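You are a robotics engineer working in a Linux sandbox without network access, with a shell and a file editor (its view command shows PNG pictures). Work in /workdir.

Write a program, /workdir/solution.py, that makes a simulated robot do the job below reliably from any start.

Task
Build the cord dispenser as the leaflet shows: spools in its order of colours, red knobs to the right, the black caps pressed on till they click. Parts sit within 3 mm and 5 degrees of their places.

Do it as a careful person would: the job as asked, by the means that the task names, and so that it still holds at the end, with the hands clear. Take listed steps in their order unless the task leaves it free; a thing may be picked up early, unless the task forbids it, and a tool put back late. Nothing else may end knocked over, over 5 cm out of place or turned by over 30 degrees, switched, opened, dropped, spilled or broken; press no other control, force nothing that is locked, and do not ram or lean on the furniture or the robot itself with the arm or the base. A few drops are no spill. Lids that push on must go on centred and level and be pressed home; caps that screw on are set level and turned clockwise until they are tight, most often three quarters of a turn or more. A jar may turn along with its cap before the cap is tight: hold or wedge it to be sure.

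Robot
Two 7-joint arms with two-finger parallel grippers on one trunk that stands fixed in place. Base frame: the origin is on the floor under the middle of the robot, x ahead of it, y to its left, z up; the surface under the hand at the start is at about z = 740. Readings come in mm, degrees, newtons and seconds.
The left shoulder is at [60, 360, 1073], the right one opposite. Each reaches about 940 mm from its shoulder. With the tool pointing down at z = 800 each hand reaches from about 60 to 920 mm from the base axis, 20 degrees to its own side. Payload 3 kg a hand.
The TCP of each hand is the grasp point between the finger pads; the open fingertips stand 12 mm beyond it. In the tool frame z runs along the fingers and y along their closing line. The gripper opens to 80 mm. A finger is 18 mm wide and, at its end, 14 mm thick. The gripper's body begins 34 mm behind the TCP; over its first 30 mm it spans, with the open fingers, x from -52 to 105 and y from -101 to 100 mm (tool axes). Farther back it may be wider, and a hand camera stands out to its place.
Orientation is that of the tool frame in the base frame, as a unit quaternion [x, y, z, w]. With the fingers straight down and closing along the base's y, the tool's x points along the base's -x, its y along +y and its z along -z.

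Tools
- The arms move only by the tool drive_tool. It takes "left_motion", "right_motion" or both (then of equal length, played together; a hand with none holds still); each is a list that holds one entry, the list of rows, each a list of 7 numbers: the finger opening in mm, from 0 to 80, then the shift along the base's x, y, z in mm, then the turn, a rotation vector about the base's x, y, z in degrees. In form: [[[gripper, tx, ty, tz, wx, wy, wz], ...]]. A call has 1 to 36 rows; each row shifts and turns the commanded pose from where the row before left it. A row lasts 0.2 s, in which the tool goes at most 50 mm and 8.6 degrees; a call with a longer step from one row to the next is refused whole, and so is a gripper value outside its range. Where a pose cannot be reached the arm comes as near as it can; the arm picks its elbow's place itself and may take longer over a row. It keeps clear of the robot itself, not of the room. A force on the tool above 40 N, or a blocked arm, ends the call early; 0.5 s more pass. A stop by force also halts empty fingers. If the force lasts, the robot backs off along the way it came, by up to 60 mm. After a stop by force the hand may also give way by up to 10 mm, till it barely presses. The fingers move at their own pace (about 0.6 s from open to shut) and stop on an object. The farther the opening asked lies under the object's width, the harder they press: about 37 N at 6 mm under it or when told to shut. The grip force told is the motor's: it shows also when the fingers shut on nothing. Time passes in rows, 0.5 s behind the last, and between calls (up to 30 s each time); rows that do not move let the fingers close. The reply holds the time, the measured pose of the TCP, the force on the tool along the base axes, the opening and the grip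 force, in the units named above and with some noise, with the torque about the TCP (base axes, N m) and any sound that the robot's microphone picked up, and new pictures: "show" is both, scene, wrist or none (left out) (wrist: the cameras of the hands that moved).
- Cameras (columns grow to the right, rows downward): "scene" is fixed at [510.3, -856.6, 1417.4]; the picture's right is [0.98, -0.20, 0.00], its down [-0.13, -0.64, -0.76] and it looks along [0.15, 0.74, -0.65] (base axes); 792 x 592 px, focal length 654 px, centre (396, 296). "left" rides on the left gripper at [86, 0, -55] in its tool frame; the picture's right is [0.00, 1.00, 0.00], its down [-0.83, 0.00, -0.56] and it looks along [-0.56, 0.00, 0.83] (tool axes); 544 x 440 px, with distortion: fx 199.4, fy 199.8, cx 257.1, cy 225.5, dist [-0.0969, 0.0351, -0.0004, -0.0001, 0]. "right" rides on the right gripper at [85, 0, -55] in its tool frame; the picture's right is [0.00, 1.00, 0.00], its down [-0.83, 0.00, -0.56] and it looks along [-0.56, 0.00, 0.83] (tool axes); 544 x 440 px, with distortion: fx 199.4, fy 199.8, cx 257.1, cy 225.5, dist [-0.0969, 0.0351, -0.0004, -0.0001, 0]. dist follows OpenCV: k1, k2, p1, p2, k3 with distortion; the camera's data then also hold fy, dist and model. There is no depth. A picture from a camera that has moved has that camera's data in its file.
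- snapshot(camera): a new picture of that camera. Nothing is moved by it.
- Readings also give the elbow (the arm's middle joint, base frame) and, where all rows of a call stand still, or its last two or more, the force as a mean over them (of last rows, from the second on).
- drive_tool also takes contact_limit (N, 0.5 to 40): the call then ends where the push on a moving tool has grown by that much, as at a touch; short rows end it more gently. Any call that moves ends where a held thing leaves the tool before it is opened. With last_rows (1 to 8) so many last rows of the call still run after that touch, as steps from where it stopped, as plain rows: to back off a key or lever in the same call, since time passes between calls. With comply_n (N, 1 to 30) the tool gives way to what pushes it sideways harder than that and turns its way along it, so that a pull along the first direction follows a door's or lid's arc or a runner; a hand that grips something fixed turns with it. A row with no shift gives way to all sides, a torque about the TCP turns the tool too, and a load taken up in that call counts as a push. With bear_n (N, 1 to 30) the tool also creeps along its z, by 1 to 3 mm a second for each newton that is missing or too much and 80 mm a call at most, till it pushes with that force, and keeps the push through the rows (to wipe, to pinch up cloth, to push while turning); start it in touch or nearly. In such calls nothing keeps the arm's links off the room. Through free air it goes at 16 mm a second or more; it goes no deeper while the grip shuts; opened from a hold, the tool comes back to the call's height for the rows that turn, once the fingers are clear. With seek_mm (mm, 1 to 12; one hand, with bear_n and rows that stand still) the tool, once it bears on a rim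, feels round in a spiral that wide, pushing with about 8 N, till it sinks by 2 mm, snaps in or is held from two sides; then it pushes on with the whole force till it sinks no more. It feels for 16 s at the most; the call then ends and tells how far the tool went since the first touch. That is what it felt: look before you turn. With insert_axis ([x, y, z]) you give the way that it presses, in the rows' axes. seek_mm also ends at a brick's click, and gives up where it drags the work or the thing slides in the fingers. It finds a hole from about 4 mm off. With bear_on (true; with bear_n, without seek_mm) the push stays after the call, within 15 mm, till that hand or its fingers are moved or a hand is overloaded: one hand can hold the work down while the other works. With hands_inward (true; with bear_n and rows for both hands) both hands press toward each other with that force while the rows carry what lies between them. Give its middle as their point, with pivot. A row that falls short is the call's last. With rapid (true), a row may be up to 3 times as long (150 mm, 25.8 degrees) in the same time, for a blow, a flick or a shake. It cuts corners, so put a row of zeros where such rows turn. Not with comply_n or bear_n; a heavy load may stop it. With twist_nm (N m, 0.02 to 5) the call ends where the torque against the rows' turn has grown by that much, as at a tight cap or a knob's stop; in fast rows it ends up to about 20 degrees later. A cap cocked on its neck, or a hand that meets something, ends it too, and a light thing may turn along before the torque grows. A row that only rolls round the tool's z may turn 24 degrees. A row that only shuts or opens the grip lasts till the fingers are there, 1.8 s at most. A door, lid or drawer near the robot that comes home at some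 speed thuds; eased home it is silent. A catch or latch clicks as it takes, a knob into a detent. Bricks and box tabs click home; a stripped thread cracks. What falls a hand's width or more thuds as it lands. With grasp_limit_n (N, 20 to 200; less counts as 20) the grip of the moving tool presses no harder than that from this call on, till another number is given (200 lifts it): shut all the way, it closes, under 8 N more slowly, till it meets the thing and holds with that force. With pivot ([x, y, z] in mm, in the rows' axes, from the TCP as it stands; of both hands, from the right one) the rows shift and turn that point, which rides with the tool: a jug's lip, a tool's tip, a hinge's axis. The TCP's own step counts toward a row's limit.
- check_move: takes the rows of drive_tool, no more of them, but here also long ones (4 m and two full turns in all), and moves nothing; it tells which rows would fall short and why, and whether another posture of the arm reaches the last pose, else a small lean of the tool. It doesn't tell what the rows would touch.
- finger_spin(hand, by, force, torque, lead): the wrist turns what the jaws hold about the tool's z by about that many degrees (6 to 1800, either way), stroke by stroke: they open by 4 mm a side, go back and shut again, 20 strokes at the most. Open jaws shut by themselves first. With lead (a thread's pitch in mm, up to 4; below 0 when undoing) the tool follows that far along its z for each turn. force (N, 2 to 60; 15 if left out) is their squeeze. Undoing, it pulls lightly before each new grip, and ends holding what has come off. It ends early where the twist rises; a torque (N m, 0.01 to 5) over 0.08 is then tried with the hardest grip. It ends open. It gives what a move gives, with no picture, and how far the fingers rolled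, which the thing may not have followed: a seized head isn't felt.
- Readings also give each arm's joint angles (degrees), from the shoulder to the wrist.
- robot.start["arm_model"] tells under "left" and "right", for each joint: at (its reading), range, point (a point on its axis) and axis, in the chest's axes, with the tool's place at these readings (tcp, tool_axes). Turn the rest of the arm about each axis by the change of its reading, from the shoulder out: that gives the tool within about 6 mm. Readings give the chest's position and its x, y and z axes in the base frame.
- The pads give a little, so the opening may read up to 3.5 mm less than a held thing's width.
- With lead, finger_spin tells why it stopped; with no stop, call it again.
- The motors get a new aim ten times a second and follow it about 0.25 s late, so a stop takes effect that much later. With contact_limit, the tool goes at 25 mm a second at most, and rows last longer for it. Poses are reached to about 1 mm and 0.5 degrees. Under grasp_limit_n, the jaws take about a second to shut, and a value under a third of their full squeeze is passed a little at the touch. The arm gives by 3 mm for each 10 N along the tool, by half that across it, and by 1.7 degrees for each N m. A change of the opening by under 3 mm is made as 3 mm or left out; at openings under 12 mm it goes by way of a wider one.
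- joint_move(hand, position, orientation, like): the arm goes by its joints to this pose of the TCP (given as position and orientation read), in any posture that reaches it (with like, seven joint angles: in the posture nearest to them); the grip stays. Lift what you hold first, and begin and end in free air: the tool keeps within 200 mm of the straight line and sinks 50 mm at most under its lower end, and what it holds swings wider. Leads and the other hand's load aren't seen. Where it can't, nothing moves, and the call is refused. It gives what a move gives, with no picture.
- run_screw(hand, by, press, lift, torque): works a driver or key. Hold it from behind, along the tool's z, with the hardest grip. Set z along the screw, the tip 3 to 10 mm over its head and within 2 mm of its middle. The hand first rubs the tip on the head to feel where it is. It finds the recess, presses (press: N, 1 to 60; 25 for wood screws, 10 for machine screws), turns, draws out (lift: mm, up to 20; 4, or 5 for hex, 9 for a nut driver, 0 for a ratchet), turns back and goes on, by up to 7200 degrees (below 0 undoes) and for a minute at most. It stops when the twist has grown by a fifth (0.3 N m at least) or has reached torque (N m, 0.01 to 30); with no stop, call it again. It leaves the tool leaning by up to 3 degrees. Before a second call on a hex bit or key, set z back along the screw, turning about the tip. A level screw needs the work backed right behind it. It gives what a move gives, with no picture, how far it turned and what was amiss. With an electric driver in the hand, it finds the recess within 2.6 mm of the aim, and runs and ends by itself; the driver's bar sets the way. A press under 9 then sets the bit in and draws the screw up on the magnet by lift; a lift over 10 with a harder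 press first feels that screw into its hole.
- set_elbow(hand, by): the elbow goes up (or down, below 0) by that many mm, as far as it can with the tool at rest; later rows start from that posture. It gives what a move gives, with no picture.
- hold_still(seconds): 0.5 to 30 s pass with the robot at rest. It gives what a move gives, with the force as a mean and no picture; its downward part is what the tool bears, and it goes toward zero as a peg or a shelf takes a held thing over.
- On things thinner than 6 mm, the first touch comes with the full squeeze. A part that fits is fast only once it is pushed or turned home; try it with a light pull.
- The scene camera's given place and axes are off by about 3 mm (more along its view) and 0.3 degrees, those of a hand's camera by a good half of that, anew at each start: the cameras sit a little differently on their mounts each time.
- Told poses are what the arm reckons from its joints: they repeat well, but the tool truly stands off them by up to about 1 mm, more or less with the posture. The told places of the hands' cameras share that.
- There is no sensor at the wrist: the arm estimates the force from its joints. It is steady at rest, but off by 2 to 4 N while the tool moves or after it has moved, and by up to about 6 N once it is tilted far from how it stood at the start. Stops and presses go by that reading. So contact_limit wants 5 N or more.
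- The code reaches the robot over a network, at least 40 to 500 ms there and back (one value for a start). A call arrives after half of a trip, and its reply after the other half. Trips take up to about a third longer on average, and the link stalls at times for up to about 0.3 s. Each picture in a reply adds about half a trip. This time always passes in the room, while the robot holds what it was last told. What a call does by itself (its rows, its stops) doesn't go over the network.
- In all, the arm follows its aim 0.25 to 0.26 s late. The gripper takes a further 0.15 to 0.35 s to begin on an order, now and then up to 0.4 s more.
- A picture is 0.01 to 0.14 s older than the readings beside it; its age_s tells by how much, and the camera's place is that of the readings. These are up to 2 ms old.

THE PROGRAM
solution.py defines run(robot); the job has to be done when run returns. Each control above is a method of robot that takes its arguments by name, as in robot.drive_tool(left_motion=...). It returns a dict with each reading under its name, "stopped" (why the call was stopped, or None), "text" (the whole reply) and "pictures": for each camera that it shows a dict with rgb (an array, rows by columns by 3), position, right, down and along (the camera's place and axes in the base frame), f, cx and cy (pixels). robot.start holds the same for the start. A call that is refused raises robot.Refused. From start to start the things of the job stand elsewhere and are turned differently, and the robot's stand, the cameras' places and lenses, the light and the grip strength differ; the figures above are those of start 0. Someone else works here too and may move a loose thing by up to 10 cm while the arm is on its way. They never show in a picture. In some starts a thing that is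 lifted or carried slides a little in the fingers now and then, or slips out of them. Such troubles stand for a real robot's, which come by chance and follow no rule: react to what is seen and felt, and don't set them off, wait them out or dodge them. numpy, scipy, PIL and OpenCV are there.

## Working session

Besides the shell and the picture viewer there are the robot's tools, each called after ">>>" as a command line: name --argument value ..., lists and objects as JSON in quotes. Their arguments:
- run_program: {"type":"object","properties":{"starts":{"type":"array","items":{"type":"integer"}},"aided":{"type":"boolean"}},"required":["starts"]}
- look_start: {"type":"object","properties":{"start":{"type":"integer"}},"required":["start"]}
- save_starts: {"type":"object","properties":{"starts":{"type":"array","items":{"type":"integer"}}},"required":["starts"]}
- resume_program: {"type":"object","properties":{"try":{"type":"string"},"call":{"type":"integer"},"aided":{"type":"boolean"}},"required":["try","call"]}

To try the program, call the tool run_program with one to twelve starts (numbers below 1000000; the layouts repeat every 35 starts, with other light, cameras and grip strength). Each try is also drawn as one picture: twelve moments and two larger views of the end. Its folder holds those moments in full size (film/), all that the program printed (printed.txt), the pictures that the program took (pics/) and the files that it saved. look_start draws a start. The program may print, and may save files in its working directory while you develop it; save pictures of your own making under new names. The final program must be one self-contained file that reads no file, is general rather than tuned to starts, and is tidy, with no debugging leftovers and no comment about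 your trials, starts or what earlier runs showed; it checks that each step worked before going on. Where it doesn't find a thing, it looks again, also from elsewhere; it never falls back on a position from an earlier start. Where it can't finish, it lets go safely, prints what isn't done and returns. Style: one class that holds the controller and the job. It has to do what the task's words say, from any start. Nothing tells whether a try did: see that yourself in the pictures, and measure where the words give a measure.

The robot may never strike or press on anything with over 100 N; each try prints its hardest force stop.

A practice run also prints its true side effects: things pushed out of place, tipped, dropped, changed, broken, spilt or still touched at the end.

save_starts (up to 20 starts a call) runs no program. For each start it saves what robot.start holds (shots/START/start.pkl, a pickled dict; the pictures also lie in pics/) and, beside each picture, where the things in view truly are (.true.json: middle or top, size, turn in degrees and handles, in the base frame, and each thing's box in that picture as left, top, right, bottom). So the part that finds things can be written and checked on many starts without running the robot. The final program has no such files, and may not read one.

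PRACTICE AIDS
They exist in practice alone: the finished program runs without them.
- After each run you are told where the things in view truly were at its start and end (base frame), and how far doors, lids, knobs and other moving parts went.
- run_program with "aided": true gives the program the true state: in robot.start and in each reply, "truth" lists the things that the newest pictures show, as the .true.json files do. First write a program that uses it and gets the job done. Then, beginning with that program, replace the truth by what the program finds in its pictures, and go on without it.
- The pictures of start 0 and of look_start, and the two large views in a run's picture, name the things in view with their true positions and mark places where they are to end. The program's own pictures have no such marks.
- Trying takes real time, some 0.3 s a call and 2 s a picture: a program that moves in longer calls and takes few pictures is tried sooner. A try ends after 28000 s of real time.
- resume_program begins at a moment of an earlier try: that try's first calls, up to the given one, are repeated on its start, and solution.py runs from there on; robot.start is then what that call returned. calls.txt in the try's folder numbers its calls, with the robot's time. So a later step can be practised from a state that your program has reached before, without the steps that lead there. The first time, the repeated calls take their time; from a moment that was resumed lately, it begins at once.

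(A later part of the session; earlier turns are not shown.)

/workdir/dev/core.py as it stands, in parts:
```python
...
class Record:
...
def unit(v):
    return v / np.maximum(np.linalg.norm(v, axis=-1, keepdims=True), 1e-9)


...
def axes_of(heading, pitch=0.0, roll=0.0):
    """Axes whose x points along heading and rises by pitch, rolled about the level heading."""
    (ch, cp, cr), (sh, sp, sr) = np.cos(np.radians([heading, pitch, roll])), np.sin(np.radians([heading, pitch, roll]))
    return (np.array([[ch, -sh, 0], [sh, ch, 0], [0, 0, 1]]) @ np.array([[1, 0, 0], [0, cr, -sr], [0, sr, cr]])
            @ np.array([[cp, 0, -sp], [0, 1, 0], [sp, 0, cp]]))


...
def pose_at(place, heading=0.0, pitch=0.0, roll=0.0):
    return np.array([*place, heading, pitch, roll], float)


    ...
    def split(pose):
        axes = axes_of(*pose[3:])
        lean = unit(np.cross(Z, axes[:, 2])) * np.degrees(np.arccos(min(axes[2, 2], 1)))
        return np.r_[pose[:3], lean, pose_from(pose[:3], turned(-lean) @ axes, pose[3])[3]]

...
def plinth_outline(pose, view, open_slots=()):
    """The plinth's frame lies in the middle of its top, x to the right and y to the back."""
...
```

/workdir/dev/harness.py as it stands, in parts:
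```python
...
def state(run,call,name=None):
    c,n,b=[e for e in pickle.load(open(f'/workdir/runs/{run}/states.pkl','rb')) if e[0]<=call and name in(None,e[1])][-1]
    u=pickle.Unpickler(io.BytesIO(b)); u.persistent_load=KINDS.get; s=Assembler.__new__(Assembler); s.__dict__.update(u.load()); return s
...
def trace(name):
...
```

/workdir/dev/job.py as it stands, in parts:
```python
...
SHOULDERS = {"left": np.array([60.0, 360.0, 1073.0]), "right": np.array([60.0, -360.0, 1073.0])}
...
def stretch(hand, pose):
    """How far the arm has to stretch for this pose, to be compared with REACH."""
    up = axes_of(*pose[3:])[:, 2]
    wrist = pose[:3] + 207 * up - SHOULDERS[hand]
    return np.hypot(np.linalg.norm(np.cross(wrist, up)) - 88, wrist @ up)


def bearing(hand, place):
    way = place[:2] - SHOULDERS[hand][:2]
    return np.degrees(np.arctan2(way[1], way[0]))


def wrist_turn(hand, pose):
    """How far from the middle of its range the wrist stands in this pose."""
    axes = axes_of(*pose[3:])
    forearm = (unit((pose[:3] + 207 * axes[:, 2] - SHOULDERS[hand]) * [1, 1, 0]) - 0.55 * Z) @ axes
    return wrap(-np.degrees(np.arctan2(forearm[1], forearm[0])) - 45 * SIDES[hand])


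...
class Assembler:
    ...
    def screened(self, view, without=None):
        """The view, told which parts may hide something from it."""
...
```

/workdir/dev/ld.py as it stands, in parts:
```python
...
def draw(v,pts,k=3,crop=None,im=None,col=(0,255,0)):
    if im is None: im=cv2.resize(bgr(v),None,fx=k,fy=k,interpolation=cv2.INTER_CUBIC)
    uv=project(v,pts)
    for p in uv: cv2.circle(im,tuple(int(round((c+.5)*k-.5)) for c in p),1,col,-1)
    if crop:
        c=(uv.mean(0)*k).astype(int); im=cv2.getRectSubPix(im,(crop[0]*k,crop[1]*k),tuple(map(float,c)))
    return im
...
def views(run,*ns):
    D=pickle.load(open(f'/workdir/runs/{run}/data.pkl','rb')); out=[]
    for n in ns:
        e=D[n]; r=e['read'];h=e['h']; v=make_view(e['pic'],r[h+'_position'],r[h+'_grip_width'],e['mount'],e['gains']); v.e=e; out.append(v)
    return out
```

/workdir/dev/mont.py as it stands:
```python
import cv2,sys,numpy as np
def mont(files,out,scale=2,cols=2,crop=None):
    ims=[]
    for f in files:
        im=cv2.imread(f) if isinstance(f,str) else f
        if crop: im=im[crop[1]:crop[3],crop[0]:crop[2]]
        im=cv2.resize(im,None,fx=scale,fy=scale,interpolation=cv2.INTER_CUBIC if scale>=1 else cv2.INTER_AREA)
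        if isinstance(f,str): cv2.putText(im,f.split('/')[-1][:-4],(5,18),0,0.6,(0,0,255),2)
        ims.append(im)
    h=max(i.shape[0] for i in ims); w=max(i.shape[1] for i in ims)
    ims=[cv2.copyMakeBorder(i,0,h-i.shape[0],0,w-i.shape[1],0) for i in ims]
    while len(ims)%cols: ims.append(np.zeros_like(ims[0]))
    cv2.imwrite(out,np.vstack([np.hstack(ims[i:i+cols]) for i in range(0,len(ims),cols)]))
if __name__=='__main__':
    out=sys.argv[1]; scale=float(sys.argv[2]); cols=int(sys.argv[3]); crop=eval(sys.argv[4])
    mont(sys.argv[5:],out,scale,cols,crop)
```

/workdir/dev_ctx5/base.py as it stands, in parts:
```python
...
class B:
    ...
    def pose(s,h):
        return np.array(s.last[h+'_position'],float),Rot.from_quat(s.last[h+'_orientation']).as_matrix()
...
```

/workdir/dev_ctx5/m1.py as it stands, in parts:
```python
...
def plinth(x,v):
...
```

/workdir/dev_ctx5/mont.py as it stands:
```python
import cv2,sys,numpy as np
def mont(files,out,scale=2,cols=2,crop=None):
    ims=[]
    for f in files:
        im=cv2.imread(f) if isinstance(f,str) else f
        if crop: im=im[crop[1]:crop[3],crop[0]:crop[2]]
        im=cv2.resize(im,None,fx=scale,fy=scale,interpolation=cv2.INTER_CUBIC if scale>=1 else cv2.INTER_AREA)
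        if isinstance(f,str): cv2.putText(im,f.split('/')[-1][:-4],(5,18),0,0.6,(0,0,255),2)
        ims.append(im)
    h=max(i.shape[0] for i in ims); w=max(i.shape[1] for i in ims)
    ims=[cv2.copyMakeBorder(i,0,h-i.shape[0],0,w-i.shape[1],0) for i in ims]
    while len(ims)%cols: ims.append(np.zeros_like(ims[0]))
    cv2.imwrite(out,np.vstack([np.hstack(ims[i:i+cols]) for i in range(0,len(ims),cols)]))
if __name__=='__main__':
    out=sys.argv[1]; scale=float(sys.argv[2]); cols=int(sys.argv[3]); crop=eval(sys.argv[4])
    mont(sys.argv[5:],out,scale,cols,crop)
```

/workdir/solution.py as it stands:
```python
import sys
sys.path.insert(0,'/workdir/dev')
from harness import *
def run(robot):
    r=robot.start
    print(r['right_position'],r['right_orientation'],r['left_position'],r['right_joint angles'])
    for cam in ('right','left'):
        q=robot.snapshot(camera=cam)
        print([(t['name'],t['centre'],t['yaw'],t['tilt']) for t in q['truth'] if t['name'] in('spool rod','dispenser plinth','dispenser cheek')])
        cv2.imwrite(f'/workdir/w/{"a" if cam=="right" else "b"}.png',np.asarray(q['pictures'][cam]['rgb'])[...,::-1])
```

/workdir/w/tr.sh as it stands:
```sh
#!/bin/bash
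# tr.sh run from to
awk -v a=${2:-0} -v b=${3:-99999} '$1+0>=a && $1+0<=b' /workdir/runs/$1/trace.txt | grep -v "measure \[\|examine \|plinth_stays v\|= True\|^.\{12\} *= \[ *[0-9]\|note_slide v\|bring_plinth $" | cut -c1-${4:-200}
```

```bash
cd /workdir; bash w/tr.sh 044_start38 244 258 200 | grep OFF | head -2;  bash w/tr.sh 044_start40 85 96 260 | grep -v "see_plinth [lr]"; bash w/tr.sh 044_start40 40 72 200 | grep "true-est.*yaw"; cat > w/q.py <<'E'
import sys; sys.path.insert(0,'/workdir/dev')
from ld import *
from harness import state
s=state('044_start40',377); s.load=None; s.reading=None
V=[s.screened(v) for v in views('044_start40',127,128)]
def model(n,view): return plinth_outline(pose_at(n[:3],n[3]),view,[])
for y in (0,5,11,16,22,27):
  for x in (0,8):
    print(x,y,fit(V,model,np.r_[s.plinth[:2]+(x,y),768,s.plinth[3]],[5,5,1,3]))
cv2.imwrite('/workdir/w/a.png',np.hstack([draw(v,model([669.4,-49.6,768.3,-89.6],v)[model([669.4,-49.6,768.3,-89.6],v)[:,10]>0,:3],1) for v in V]))
E
python3 w/q.py
```

```text
 253  714.8     OFF left aim [ 604.  -146.3  878.5  -65.7    0.     0. ] by [ 3.  13.5 -0.4 -0.3  0.2 -0.5] j [ 32.  47.  13.  78. -11.  56. -18.] 
  85  250.8     measure_cheek [v32 v33] [ 713.5 -519.8  790.    -0.5   90.     0. ] -> [[ 714.5 -519.8  790.     0.5   90.     0. ] 0.74]
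  85  250.8    =  [ 714.5 -519.8  790.     0.5   90.     0. ] true-est [-0.  -1.2  0.5] yaw -90.0 tilt 90
  85  250.8   close_on left cheek plan(right [ 0.  0. 15.  0. 20.  0.] at [ 699.5 -519.9  790.  -179.5  -70.    -0. ] cost 44)
  90  269.6    =  w 8.9
  91  270.8   = right
  93  279.7    OFF right aim [663.   18.  841.9  -0.7  19.8   0. ] by [  3.8 -99.5  43.1 -29.    5.8  16.5] j [  37.   46.   -8.   77.  161.  -32. -100.] right hand out of reach, approached as far as the arm can: row 1 (row 1: joint 5, 6 at its end (1 is at th
  93  279.7   measure_slide v34  -> [[ -5.    0.  -14.3   0.  -19.8   0. ] 0.94]
  93  279.7   =  held-gripped [ 0.  0.  0.  0. -0.  0.] true-est [0.8 0.1 0.4] yaw 60.0 tilt 162
  93  279.7  ease_in right [663.   18.  796.9  -0.7  19.8   0. ]
  94  281.1     OFF right aim [663.   18.  815.9  -0.7  19.8  -0. ] by [  2.9 -94.1  64.6 -27.6   5.9  15.8] j [  36.   47.   -7.   76.  161.  -33. -101.] right hand out of reach, approached as far as the arm can: row 2 (row 2: joint 5, 6 at its end (1 is at t
  94  281.1   SETBACK the right hand does not reach its place
  94  281.1 recover 
  94  281.1  set_down [ 714.5 -519.8  790.     0.5   90.     0. ]
  96  285.9     OFF right aim [ 699.3 -519.9  830.1 -179.5  -70.2   -0. ] by [-26.9 342.7  14.  130.5  82.4  46.4] j [ 23.  32.  -5. 111. 152.  12. -76.] 
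  96  285.9    measure_slide v35  -> [[ -5.    0.  -14.3   0.  -19.8   0. ] 0.91]
  96  285.9    =  held-gripped [ 0.  0.  0.  0. -0.  0.] true-est [0.7 0.3 0.1] yaw 41.0 tilt 132
  46  131.8    =  [ 708.  -190.3  743.5  178.9    0.    90. ] true-est [-0.   0.5 -0.7] yaw -101.0 tilt 90
  52  148.7    =  [ 783.8 -191.3  743.5  330.4  151.7   90. ] true-est [-0.3  0.5 -0.7] yaw -89.0 tilt 90
  58  168.9    =  [ 813.1 -197.1  743.4  339.6  160.9   90. ] true-est [ 0.1  0.6 -0.9] yaw 58.0 tilt 90
  64  189.3    =  [ 784.8 -196.3  743.5  335.8  156.9   90. ] true-est [-0.2  0.5 -0.7] yaw -80.0 tilt 90
  70  209.7    =  [ 815.4 -197.1  744.5  178.5    0.    90. ] true-est [ 0.4 -0.5 -0.9] yaw 113.0 tilt 90
0 0 (array([669.4, -50.1, 768.3, -89.6]), np.float64(0.5416666666666666))
8 0 (array([669.4, -46.4, 768.3, -89.6]), np.float64(0.5352112676056338))
0 5 (array([669.4, -46.4, 768.3, -89.6]), np.float64(0.5352112676056338))
8 5 (array([669.4, -46.4, 768.3, -89.6]), np.float64(0.5352112676056338))
0 11 (array([669.4, -46.4, 768.3, -89.6]), np.float64(0.5352112676056338))
8 11 (array([669.4, -46.4, 768.3, -89.6]), np.float64(0.5352112676056338))
0 16 (array([669.4, -33. , 768.3, -89.7]), np.float64(0.7045454545454546))
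8 16 (array([669.4, -33. , 768.3, -89.7]), np.float64(0.6704545454545454))
0 22 (array([669.4, -33. , 768.3, -89.7]), np.float64(0.6818181818181818))
8 22 (array([669.4, -33. , 768.3, -89.7]), np.float64(0.6818181818181818))
0 27 (array([669.3, -21.9, 768.4, -89.7]), np.float64(0.6021505376344086))
8 27 (array([669.4, -33. , 768.3, -89.7]), np.float64(0.6818181818181818))
```

View /workdir/w/a.png

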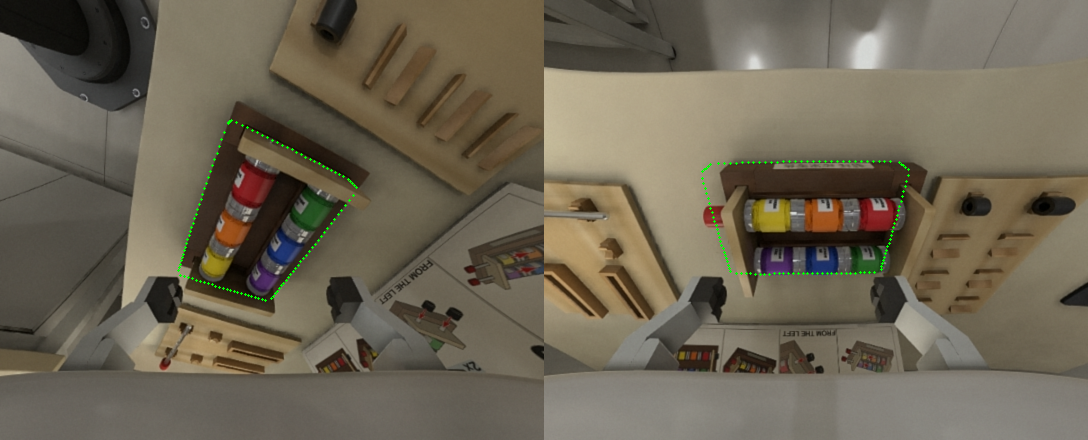

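```bash
cd /workdir; cat > w/q.py <<'E'
import sys; sys.path.insert(0,'/workdir/dev')
from ld import *
from harness import state
import re
def forearm(hand, pose):
    wrist = pose[:3] + 207 * axes_of(*pose[3:])[:, 2] - SHOULDERS[hand]
    span = np.clip(stretch(hand, pose), 300, 715)
    slope = np.arccos((393 ** 2 + span ** 2 - 327 ** 2) / (2 * 393 * span)) - np.arcsin(unit(wrist)[2]) + 0.21
    return axes_of(bearing(hand, wrist + SHOULDERS[hand]), -np.degrees(slope))
for f in glob.glob('/workdir/runs/04[34]*/trace.txt')+glob.glob('/workdir/runs/038*/trace.txt'):
    n=0
    for l in open(f):
        m=re.search(r'OFF (\w+) aim \[(.*?)\] by \[(.*?)\] j \[(.*?)\]',l)
        if m:
            p=np.array(m[2].split(),float)+np.array(m[3].split(),float); j=np.array(m[4].split(),float)
            if abs(p[4])>25 or n==0:
                t=-axes_of(*p[3:])[:,2]@forearm(m[1],p); n+=1
                if n<4: print(m[1],p.round(),'j5,6,7',j[4:],'model',np.degrees([np.arctan2(t[1],-t[2]),np.arccos(t[0])]).round(),round(wrist_turn(m[1],p)))
E
python3 w/q.py | head -40
```

```text
right [ 723. -152.  807.  -18.    8.   -0.] j5,6,7 [-2. 33. 40.] model [-9. 35.] -86
right [ 633. -449.  797.  -90.  -50.    0.] j5,6,7 [51. 69. 34.] model [50. 66.] -98
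right [ 770. -216.  793.  -22.    8.    0.] j5,6,7 [-5. 36. 38.] model [-8. 38.] -83
right [ 742. -222.  794.    5.    8.    0.] j5,6,7 [-5. 30. 10.] model [-2. 32.] -52
right [ 641. -513.  796.  -81.  -50.    0.] j5,6,7 [43. 81. 32.] model [40. 76.] -90
right [ 714. -200.  807.    0.    9.    0.] j5,6,7 [-5. 27. 18.] model [-4. 29.] -60
right [ 757. -216.  794.    6.    8.    0.] j5,6,7 [-4. 31.  8.] model [-1. 34.] -51
right [ 733. -173.  808.   -8.    8.   -0.] j5,6,7 [-7. 33. 29.] model [-6. 35.] -72
right [ 791. -194.  794.    3.    8.    0.] j5,6,7 [-6. 38. 14.] model [-2. 39.] -56
right [ 751. -156.  808.    1.    9.   -0.] j5,6,7 [-4. 33. 19.] model [-4. 35.] -63
right [ 719. -180.  793.    4.    8.    0.] j5,6,7 [-6. 28. 16.] model [-3. 30.] -58
right [667. -82. 885. -30.  26.  16.] j5,6,7 [ 161.  -32. -100.] model [-57.  16.] -123
right [666. -76. 880. -28.  26.  16.] j5,6,7 [ 161.  -33. -101.] model [-57.  16.] -122
right [ 755. -152.  793.  -15.    8.   -0.] j5,6,7 [-3. 36. 35.] model [-7. 38.] -81
right [ 770. -136.  809.   -5.    8.   -0.] j5,6,7 [-6. 39. 28.] model [-5. 41.] -71
right [ 698. -258.  810.  -17.    8.    0.] j5,6,7 [-2. 26. 29.] model [-8. 28.] -74
right [ 637. -316.  789.  -91.  -59.   -1.] j5,6,7 [61. 64. 35.] model [66. 67.] -105
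right [ 638. -318.  789.  -92.  -60.   -0.] j5,6,7 [62. 64. 34.] model [67. 67.] -105
right [ 756. -209.  793.    4.    8.    0.] j5,6,7 [-4. 32. 11.] model [-2. 34.] -54
right [ 736. -289.  809.    4.    8.    0.] j5,6,7 [-3. 29.  4.] model [ 0. 31.] -47
left [646.  50. 766. -92. -45.   0.] j5,6,7 [-31.  81. -40.] model [36. 80.] 0
left [646.  50. 766. -92. -45.  -0.] j5,6,7 [-31.  81. -40.] model [35. 80.] 0
right [ 733. -215.  808.  -22.    8.   -0.] j5,6,7 [-5. 32. 40.] model [-9. 34.] -84
right [ 747. -135.  809.   -8.    8.    0.] j5,6,7 [-6. 36. 31.] model [-6. 37.] -75
right [ 794. -137.  793.   19.    8.   -1.] j5,6,7 [-8. 40.  2.] model [-1. 41.] -43
right [ 812. -166.  793.   34.    8.    0.] j5,6,7 [-10.  43. -16.] model [ 4. 45.] -22
right [ 568. -184.  819.   19.   -1.    0.] j5,6,7 [ 0. 28. -0.] model [ 1. 29.] -45
right [ 728. -170.  806.   13.    9.   -0.] j5,6,7 [-5. 29.  6.] model [-1. 31.] -48
right [ 773. -137.  793.    0.    8.    0.] j5,6,7 [-4. 38. 20.] model [-4. 39.] -64
right [ 820. -229.  818.   10.   -0.    0.] j5,6,7 [-6. 58.  2.] model [ 1. 59.] -44
right [ 690. -210.  812.  -31.  -45.   -0.] j5,6,7 [ 4. 94. 40.] model [25. 93.] -77
right [ 689. -210.  796.  -31.  -44.   -0.] j5,6,7 [ 4. 92. 39.] model [25. 91.] -77
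```

```bash
cd /workdir; wc -l dev/*.py; ls w | head -80; cat w/build.py; cat w/stub.py; cat w/ed.py
```

```text
    52 dev/base.py
   386 dev/core.py
   202 dev/exp1.py
   141 dev/harness.py
  1204 dev/job.py
    34 dev/ld.py
    37 dev/m1.py
    26 dev/m2.py
    38 dev/m3.py
    23 dev/m4.py
    52 dev/m5.py
    58 dev/m6.py
    29 dev/m7.py
    33 dev/m7b.py
    16 dev/mont.py
   466 dev/see.py
    92 dev/vis.py
  2889 total
a.png
a.py
b.png
b1.txt
b2.txt
b3.txt
b4.txt
bench.py
build.py
c.png
cal0.pkl
cal14.pkl
cal15.pkl
capviews.pkl
cheekrun.py
cheekset.py
droprun.py
e1.py
ed.py
ev.sh
fallback1.py
hist.py
m0.png
m12.png
m24.png
o.png
pads.pkl
pairs.py
q.py
rodviews.pkl
spoolpairs.pkl
st.sh
stub.py
t1.py
t2.py
t3.py
t4.py
t5.py
t6.py
t_cap.py
t_cheek.py
t_cheek2.py
t_rod.py
t_rod2.py
t_rows.py
t_slide.py
t_slide2.py
tr.sh
why.py
"""Concatenates dev/core, see, job into one file."""
import re,sys
parts=[open(f'/workdir/dev/{n}.py').read() for n in ('core','see','job')]
body=[re.sub(r'^(?:(?:from|import) .*\n)+\n*','',p) for p in parts]
head='''"""Builds the cord dispenser: cheeks into the plinth, spools in the leaflet's order, rods from the right, caps from the left.

A pose is (x, y, z, heading, pitch, roll) in mm and degrees. Everything is found with the hand cameras.
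"""
from contextlib import suppress
from itertools import combinations, islice, permutations, product

import cv2
import numpy as np
from scipy.spatial.transform import Rotation

'''
open(sys.argv[1] if len(sys.argv)>1 else '/workdir/solution.py','w').write(head+'\n\n'.join(body))
import sys
sys.path.insert(0,'/workdir/dev')
from harness import run
def sub(path,old,new,count=1):
    p='/workdir/dev/'+path; s=open(p).read()
    assert s.count(old)>=1,('missing',old[:60])
    assert count==0 or s.count(old)==count,('count',s.count(old),old[:60])
    open(p,'w').write(s.replace(old,new))
def between(path,a,b,new):
    p='/workdir/dev/'+path; s=open(p).read()
    assert s.count(a)==1,('a',s.count(a),a)
    i=s.index(a); j=s.index(b,i+len(a))
    open(p,'w').write(s[:i]+new+s[j:])
```

```bash
cd /workdir; sed -n 1,420p dev/job.py
```

```text
from see import *

# --------------------------------------------------------------------- hands

SHOULDERS = {"left": np.array([60.0, 360.0, 1073.0]), "right": np.array([60.0, -360.0, 1073.0])}
PARKING = {"left": pose_at((520, 430, 1000)), "right": pose_at((520, -500, 1000))}
SIDES = {"left": -1, "right": 1}
REACH = 704.0
FINGER_ROOM = 10.0


def other(hand):
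    return HANDS[hand == "left"]


def stretch(hand, pose):
    """How far the arm has to stretch for this pose, to be compared with REACH."""
    up = axes_of(*pose[3:])[:, 2]
    wrist = pose[:3] + 207 * up - SHOULDERS[hand]
    return np.hypot(np.linalg.norm(np.cross(wrist, up)) - 88, wrist @ up)


def bearing(hand, place):
    way = place[:2] - SHOULDERS[hand][:2]
    return np.degrees(np.arctan2(way[1], way[0]))


def wrist_turn(hand, pose):
    """How far from the middle of its range the wrist stands in this pose."""
    axes = axes_of(*pose[3:])
    forearm = (unit((pose[:3] + 207 * axes[:, 2] - SHOULDERS[hand]) * [1, 1, 0]) - 0.55 * Z) @ axes
    return wrap(-np.degrees(np.arctan2(forearm[1], forearm[0])) - 45 * SIDES[hand])


def unwound(hand, start, pose):
    """The pose, its heading counted so that the turn from start keeps the wrist within its range."""
    heading = start[3] + bearing(hand, pose) - bearing(hand, start) + wrist_turn(hand, pose) - wrist_turn(hand, start)
    return np.r_[pose[:3], heading + wrap(pose[3] - heading), pose[4:]]


def hand_shape(opening):
    """Palm, camera, back, wrist and fingers."""
    shape = [((0, 0, 74), (28, 103, 42)), ((-68, 0, 80), (43, 18, 35)), ((40, 0, 80), (14, 20, 34)), ((0, 0, 185), (52, 52, 70))]
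    for side in (-1, 1):
        shape += [((0, side * (opening / 2 + 7), -2), (9.3, 7.5, 10.3)), ((0, side * (opening / 2 + 15), 21), (9.3, 12, 13))]
    return shape


def way_out(pose):
    """The way nearest to straight up along which open fingers can leave what they stand round."""
    closing = axes_of(*pose[3:])[:, 1]
    return unit(Z - closing * closing[2])


# ----------------------------------------------------------------------- job

SPOOL_PITCH = 45.9
SPOOL_LENGTH = 44.6
AXIS_HEIGHT = 13.9
CHEEK_FACE = SLOT_X + CHEEK_HALF[1]
KNOB_X = CHEEK_FACE + 1.8 + 9
CAP_DEPTH = 10.0
CLICK = 4.0
TRIES = 8
HOLDERS = [pose_at((x, 55, 33.2), 90) for x in (-40, 40)]
SPOOL_BOARD_SHAPE = [((0, 0, -4), (*SPOOL_BOARD_HALF + 3, 4))]
ROD_BOARD_SHAPE = [((0, 0, -4), (*ROD_BOARD_HALF + 3, 4)), *(((*holder[:2], 9), (12, 58, 9)) for holder in HOLDERS)]
VERGES = [((200, 680, 0), (400, 200, 40)), ((200, -695, -20), (400, 200, 20))]
LEAFLET_SHAPE = [((30, 0, 150), (30, 185, 150))]
PLINTH_SHAPE = [((0, 0, -PLINTH_HEIGHT / 2), (*PLINTH_HALF, PLINTH_HEIGHT / 2))]
AROUND = np.array([(0, 0), (0, 1), (0, -1), (1, 0), (-1, 0), (1, 1), (-1, -1), (-1, 1), (1, -1), (0, 2), (0, -2)])


class Setback(Exception):
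    """Something did not go as it should; the step can be tried again."""


def new_part(name, kind, colour=None):
    """seat is where it belongs and local where it is, both in the plinth's frame; local is None while it is elsewhere."""
    return Record(name=name, kind=kind, colour=colour, pose=None, lost=True, rough=True, seat=None, goal=None, local=None,
                  untouched=True, cradle=None, bad_grasps=[], clicked=False, last_push=5.5)


def holds(hand, part, poses, grip, roll=9.0):
    """All ways for the hand, gripping the part so and rolled by less than roll, to reach it at these poses."""
    frames = axes_of(*poses[0][3:]) @ part.kind.turns @ axes_of(*grip[3:])
    for turn in part.kind.turns[(np.abs(frames[:, 2, 1]) < np.sin(np.radians(roll))) & (frames[:, 2, 2] > 0.33)]:
        way = [pose_from(pose[:3] + axes @ grip[:3], axes @ axes_of(*grip[3:]))
               for pose in poses for axes in [axes_of(*pose[3:]) @ turn]]
        if all(stretch(hand, hold) < REACH and abs(wrist_turn(hand, hold)) < 150 for hold in way):
            yield way


def best_hold(hand, part, poses, grip, opening, obstacles, coming=None, roll=9.0):
    """The cost and the hand's pose, at the first of these poses of the part, of the best hold that is free at them all."""
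    def failures(hold):
        return sum(distance(hold, bad) < 8 and angle_between(hold, bad) < 25 for bad in part.bad_grasps)

    def cost(way):
        hold = way[0]
        turn = 0 if coming is None else abs(unwound(hand, coming, hold)[3] - coming[3])
        return abs(hold[4]) / 2 + abs(hold[5]) + abs(wrist_turn(hand, hold)) / 25 + turn / 15 + 30 * failures(hold)

    for way in sorted(holds(hand, part, poses, grip, roll), key=cost):
        if failures(way[0]) < 2 and not any(overlap(boxes_at(hold, hand_shape(opening)), obstacles) for hold in way):
            return cost(way), way[0]
    return None


def settled(part, rest):
    """Where a part comes to lie that is let go at this pose: one that is aslant tips down."""
    if not 10 < abs(rest[4]) < 80:
        return rest
    height, pitch, roll = part.kind.rests[0]
    return pose_at((*rest[:2], TABLE + height), rest[3], pitch, roll)


class Assembler:
    """Builds the cord dispenser."""

    def __init__(self, robot):
        self.robot, self.reading = robot, robot.start
        self.aim = {hand: np.zeros(6) for hand in HANDS}
        self.opening = {hand: 80.0 for hand in HANDS}
        self.gains, self.mount, self.calibrated = {}, {}, set()
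        self.table = self.spool_board = self.rod_board = self.plinth = self.leaflet = self.load = None
        self.plinth_seen_by, self.clicks = None, 0
        self.cheeks = [new_part(f"the {side} cheek", CHEEK) for side in ("right", "left")]
        self.spools = {colour: new_part(f"the {colour} spool", SPOOL, colour) for colour in TINTS}
        self.rods = [new_part(f"the {rank} rod", ROD, "red") for rank in ("first", "second")]
        self.caps = [new_part(f"the {rank} cap", CAP, "black") for rank in ("first", "second")]
        self.parts = [*self.cheeks, *self.spools.values(), *self.rods, *self.caps]
        for cheek, side in zip(self.cheeks, (1, -1)):
            cheek.seat = pose_at((side * SLOT_X, 0, 13.7), 90)
        for hand in HANDS:
            self.aim[hand] = self.measured(hand)
            self.find_mount(hand)

    # ------------------------------------------------------------- the steps

    def build(self):
        steps = [("find the parts", self.find_parts), ("read the leaflet", self.read_order),
                 ("set the right cheek", self.set_cheek, self.cheeks[0]), ("bring the plinth within reach", self.bring_plinth),
                 ("set the left cheek", self.set_cheek, self.cheeks[1]),
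                 *[("lay the back row of spools", self.lay_row, 1), ("lay the front row of spools", self.lay_row, -1)],
                 *((f"thread {rod.name}", self.set_rod, rod) for rod in self.rods),
                 *((f"press on {cap.name}", self.set_cap, cap, rod) for cap, rod in zip(self.caps, self.rods)),
                 *((f"centre {rod.name}", self.centre_rod, rod) for rod in self.rods),
                 ("check the cheeks and the spools", self.finish)]
        for number, (name, step, *arguments) in enumerate(steps):
            trouble = self.persist(step, *arguments)
            if trouble:
                print(f"Could not {name}: {trouble}. Not done: " + "; ".join(step[0] for step in steps[number:]) + ".")
                break
        else:
            print("The cord dispenser is built.")
        self.recover()
        for hand in HANDS:
            with suppress(Setback):
                self.park(hand)

    def persist(self, step, *arguments):
        """Tries a step until it works, clearing the hands after each failure. Gives what kept it from working, or None."""
        for _ in range(TRIES):
            try:
                step(*arguments)
                return None
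            except Exception as error:
                trouble = error
                self.recover()
        return trouble

    def recover(self):
        """Sets down what is still held, and lifts the hands clear."""
        with suppress(Setback):
            if self.load:
                self.set_down(self.load.origin)
        for hand in HANDS:
            with suppress(Setback):
                if self.load and self.load.hand == hand:
                    self.drive_on(hand, -80 * Z, feel=8)
                    self.lose()
                if self.opening[hand] == 0 and self.reading[hand + "_grip_width"] > 4:
                    self.grip(hand, self.reading[hand + "_grip_width"] + FINGER_ROOM)
                self.drive_on(hand, max(880 - self.aim[hand][2], 0) * Z, speed=12)
        self.plinth_seen_by = None

    def find_parts(self):
        for attempt in range(3):
            views = self.survey(attempt)
            for part in self.parts:
                if part.lost:
                    self.place_roughly(part, views)
            if not any(part.lost for part in self.parts):
                break

    def read_order(self):
        for ahead, aside in ((720, -90), (680, 0), (740, -170), (640, -90), (700, 90)):
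            found = read_leaflet(self.look_from("right", pose_at((ahead, self.plinth[1] + aside, 915), 0, 28)))
            if found:
                break
        else:
            raise Setback("the leaflet's picture from above is not to be seen")
        rows, panel = found
        self.leaflet = compose(self.table, pose_at((365, panel + 115 - self.table[1], 0), 0, -30))
        for colours, row in zip(rows, (1, -1)):
            for colour, column in zip(colours, (-1, 0, 1)):
                self.spools[colour].seat = pose_at((column * SPOOL_PITCH, row * ROW_Y, 14.5))
        self.move_plinth(self.plinth)

    def set_cheek(self, cheek):
        if cheek.local is not None and self.cheek_stands(cheek, self.see_plinth("right", again=True)):
            return
        self.see_plinth("right")
        hand = self.fetch(cheek, ("right", "left"), [cheek.seat])
        self.arrive(hand, lambda: shifted(self.holding_at(cheek.goal), 45 * Z))
        self.ease_in(hand, self.holding_at(cheek.goal))
        self.let_go(cheek.goal, cheek.seat)
        if not self.cheek_stands(cheek, self.see_plinth("right", again=True)):
            raise Setback("the cheek does not stand in its slot")

    def ease_in(self, hand, seated):
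        """Lowers a cheek into its slot, trying further along if it stays on the rim."""
        for along in (0, -1.5, 1.5, -3, 3):
            target = shifted(seated, along * axes_of(seated[3])[:, 0])
            self.settle(hand, shifted(target, 19 * Z), speed=8)
            self.move(hand, shifted(target, 9 * Z), speed=2, rest=1)
            if self.wiggle_down(hand, target, 11):
                home = self.measured(hand)
                home[2] = seated[2] - 3.5
                return self.move(hand, home, speed=3, rest=2)
        raise Setback("the cheek does not go into the slot")

    def wiggle_down(self, hand, target, height):
        """Leads the pressing hand round in small circles until it has sunk to this height above the target."""
        for radius in (1.0, 1.5, 2.0):
            if self.measured(hand)[2] < target[2] + height:
                break
            centre = shifted(self.aim[hand], (target - self.measured(hand))[:3] * [0.5, 0.5, 0])
            self.move(hand, *(centre + radius * np.array([np.cos(a), np.sin(a), 0, 0.4 * np.sin(2 * a), 0, 0])
                              for a in np.arange(8) * np.pi / 4), centre, rest=1)
        return self.measured(hand)[2] < target[2] + height

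    def bring_plinth(self):
        """Slides the plinth to where the left hand reaches all its places."""
        for _ in range(3):
            site = self.plinth_site()
            if self.strain(self.plinth) < self.strain(site) + 5 and abs(self.plinth[3] - site[3]) < 5:
                return
            self.slide_plinth(site)

    def slide_plinth(self, site):
        """Takes the plinth by its right cheek and slides it toward the site."""
        cheek = self.cheeks[0]
        self.see_plinth("right")
        plan = self.plan(cheek, [], ("right",), tight=True)
        if not plan:
            return
        self.arrive("right", lambda: shifted(compose(cheek.pose, relative(plan.start, plan.pose)), 55 * Z))
        if distance(cheek.pose, plan.start) > 2:
            return
        self.close_on(cheek, plan)
        grip = relative(self.plinth, shifted(self.aim["right"], -4 * Z))
        site = shifted(site, 4 * unit(site[:3] - self.plinth[:3]))
        count = int(distance(site, self.plinth) / 15 + abs(site[3] - self.plinth[3]) / 5) + 1
        try:
            self.move("right", *(compose(self.plinth + (site - self.plinth) * k / count, grip) for k in range(count + 1)),
                      speed=8, spin=2, rest=2)
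        finally:
            self.move_plinth(pose_at((*compose(self.measured("right"), inverse(grip))[:2], PLINTH_TOP), site[3]))
            self.plinth_seen_by = None
        self.open_and_leave("right", plan.grasp.width)
        if any(rod.local is not None for rod in self.rods):
            self.see_plinth("right")
        else:
            self.set_cheek(cheek)

    def lay_row(self, row):
        """Lays the spools of a row, first those at the cheeks; each look at the plinth checks those that lie there."""
        spools = [spool for spool in self.spools.values() if spool.seat[1] * row > 0]
        for _ in range(8):
            self.see_plinth(self.plinth_seen_by or "left")
            waiting = [spool for spool in spools if spool.local is None or abs(spool.local[0] - spool.seat[0]) > 2.8]
            if not waiting:
                return
            waiting = [spool for spool in waiting if spool.seat[0]] or waiting
            self.set_spool(min(waiting, key=lambda spool: (spool.local is None, spool.lost or stretch("left", pose_at(spool.pose[:3])))))
        raise Setback("the spools do not stay in their places")

    def set_spool(self, spool):
        """Lowers the spool where its row has room, and slides it up to the cheek or the neighbour."""
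        def laid(x):
            return self.holding_at(compose(self.plinth, pose_at((x, *spool.seat[1:3]))))

        self.bring_plinth()
        self.see_plinth("left")
        hand = self.fetch(spool, ("left", "right"), [spool.seat])
        self.arrive(hand, lambda: shifted(laid(self.room_for(spool)[0]), 50 * Z))
        entry, place = self.room_for(spool)
        for along in (0, -1.2, 1.2, -2.4, 2.4):
            target = laid(entry + along)
            self.settle(hand, shifted(target, 35 * Z), speed=8)
            if self.move(hand, shifted(target, 23 * Z), speed=2, feel=6):
                self.move(hand, target, feel=8, rest=2)
            sunk = self.measured(hand)[2] - target[2]
            if sunk < 12:
                break
        else:
            self.drive_on(hand, 20 * Z, speed=8)
            mates = [mate for mate in self.row_mates(spool) if not self.has_rod(mate)]
            if mates:
                min(mates, key=lambda mate: abs(mate.local[0] - spool.seat[0]) - abs(mate.seat[0] - spool.seat[0])).local = None
            raise Setback("the spool does not go down into its place")
        if entry != place:
            self.move(hand, shifted(laid(place), max(sunk, 0) * Z), speed=2, rest=1)
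        local = pose_at((place, *spool.seat[1:3]))
        self.let_go(compose(self.plinth, local), local)
        self.see_plinth(hand, again=True)

    def row_mates(self, spool):
        return [mate for mate in self.spools.values() if mate is not spool and mate.local is not None and mate.seat[1] == spool.seat[1]]

    def has_rod(self, spool):
        return any(rod.local is not None and rod.seat[1] == spool.seat[1] for rod in self.rods)

    def room_for(self, spool):
        """Where along its row to lower the spool, and where to leave it."""
        x, wall = spool.seat[0], SLOT_X - CHEEK_HALF[1] + SPOOL_LENGTH / 2
        walls = np.array([-wall, wall, *(mate.local[0] for mate in self.row_mates(spool))])
        low, high = walls[walls < x].max() + SPOOL_LENGTH, walls[walls > x].min() - SPOOL_LENGTH
        if high - low < 10:
            return (low + high) / 2, (low + high) / 2
        side = 1 if x - low < high - x else -1
        place = np.clip((low if side > 0 else high) + 0.3 * side, x - 1, x + 1)
        return place + 3.5 * side, place

    def set_rod(self, rod):
        self.bring_plinth()
        if rod.seat is None:
            self.choose_row(rod)
        if rod.lost or not self.threaded(rod):
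            for row in (1, -1):
                self.lay_row(row)
            self.see_plinth("right")
            self.locate(rod)
        if not self.threaded(rod):
            outside = shifted(rod.seat, (ROD_TIP + 28) * X)
            self.fetch(rod, ("right",), [rod.seat, outside], located=True)
            self.line_up(rod, outside)
            self.thread(rod, outside[0])
        self.centre_rod(rod, 3.0)

    def line_up(self, rod, outside):
        """Brings the held rod before its hole. Whether it has tipped is seen behind the plinth, against the plain table."""
        def ready(shift=0 * Z):
            return shifted(self.holding_at(compose(self.plinth, outside)), shift)

        self.travel("right", ready(30 * Z))
        self.back_plinth(rod)
        self.note_slide(self.look_from("right", ready((110 - outside[1]) * X + 16 * Z)))
        self.travel("right", ready(), together=True, rest=2)
        self.correct("right", ready())

    def choose_row(self, rod):
        """Gives the rod a free row into which the hand can lead it without meeting the other rod."""
        taken = [mate.seat[1] for mate in self.rods if mate.seat is not None]
        seats = [pose_at((KNOB_X, y, AXIS_HEIGHT), 180) for y in (ROW_Y, -ROW_Y) if y not in taken]
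        lying = [mate.pose for mate in self.rods if mate is not rod and not mate.lost and mate.local is None]
        rod.seat = max(seats, key=lambda seat: min(
            (abs(point_in(pose, point_on(self.plinth, seat[:3] + ROD_TIP * X))[1]) for pose in lying), default=0))
        self.move_plinth(self.plinth)

    def back_plinth(self, rod):
        """Puts the left fingers against the left cheek, above the rod's hole, so that a push does not shift the plinth."""
        place = (-CHEEK_FACE - 0.3, rod.seat[1], AXIS_HEIGHT + 18)
        above = shifted(self.finger_at("left", place, 14), 45 * Z)
        if not self.plinth_stays(self.travel("left", above, together=True, opening=0, show=True)):
            self.see_plinth("left", again=True)
        self.put_finger("left", place)

    def thread(self, rod, start):
        """Leads the held rod to its seat. Where its tip meets something, it feels round for the hole; the first hole is then its pivot."""
        def rod_at(x, offset, swing=(0, 0)):
            pivot = pose_at((SLOT_X, *rod.seat[1:3] + offset), 180 + swing[0], swing[1])
            return self.holding_at(compose(self.plinth, compose(pivot, pose_at((SLOT_X - x) * X))), self.aim["right"])

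        def knob_x():
            return point_in(self.plinth, compose(self.measured("right"), self.load.held)[:3])[0]

        def feel_in(end, trials, slack):
            for number, trial in enumerate(trials):
                if number:
                    x = min(knob_x() + 5, start)
                    self.move("right", rod_at(x, *trials[number - 1]), rod_at(x, *trial), speed=3, rest=1)
                if self.move("right", rod_at(end, *trial), feel=9, rest=2) or knob_x() < end + slack:
                    return trial[0]
            raise Setback("the rod does not go through")

        offset, entered = np.zeros(2), CHEEK_FACE + ROD_TIP - 14
        try:
            if start > entered:
                offset = feel_in(entered, [(2.5 * step,) for step in AROUND], 5)
            feel_in(KNOB_X, [(offset, 0.9 * step) for step in AROUND], 2.5)
        except Setback:
            if self.load:
                self.move("right", rod_at(knob_x(), offset), rod_at(KNOB_X + ROD_TIP + 15, offset), speed=4)
            raise
        self.let_go(rod.goal, rod.seat)

    def centre_rod(self, rod, leeway=1.2):
        """Sees that the rod is in its holes, and slides it along until its knob stands where it should."""
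        for _ in range(4):
            view = self.see_plinth("right", again=True)[0]
            if rod.local is None or self.find_along([self.screened(view, rod)], rod, button_outline, redness) < 0.6:
                self.locate(rod)
                if not self.threaded(rod):
                    rod.local = None
                    raise Setback("the rod is not in its holes")
                self.put_along(rod, point_in(self.plinth, rod.pose[:3])[0])
            excess = rod.local[0] - KNOB_X
```

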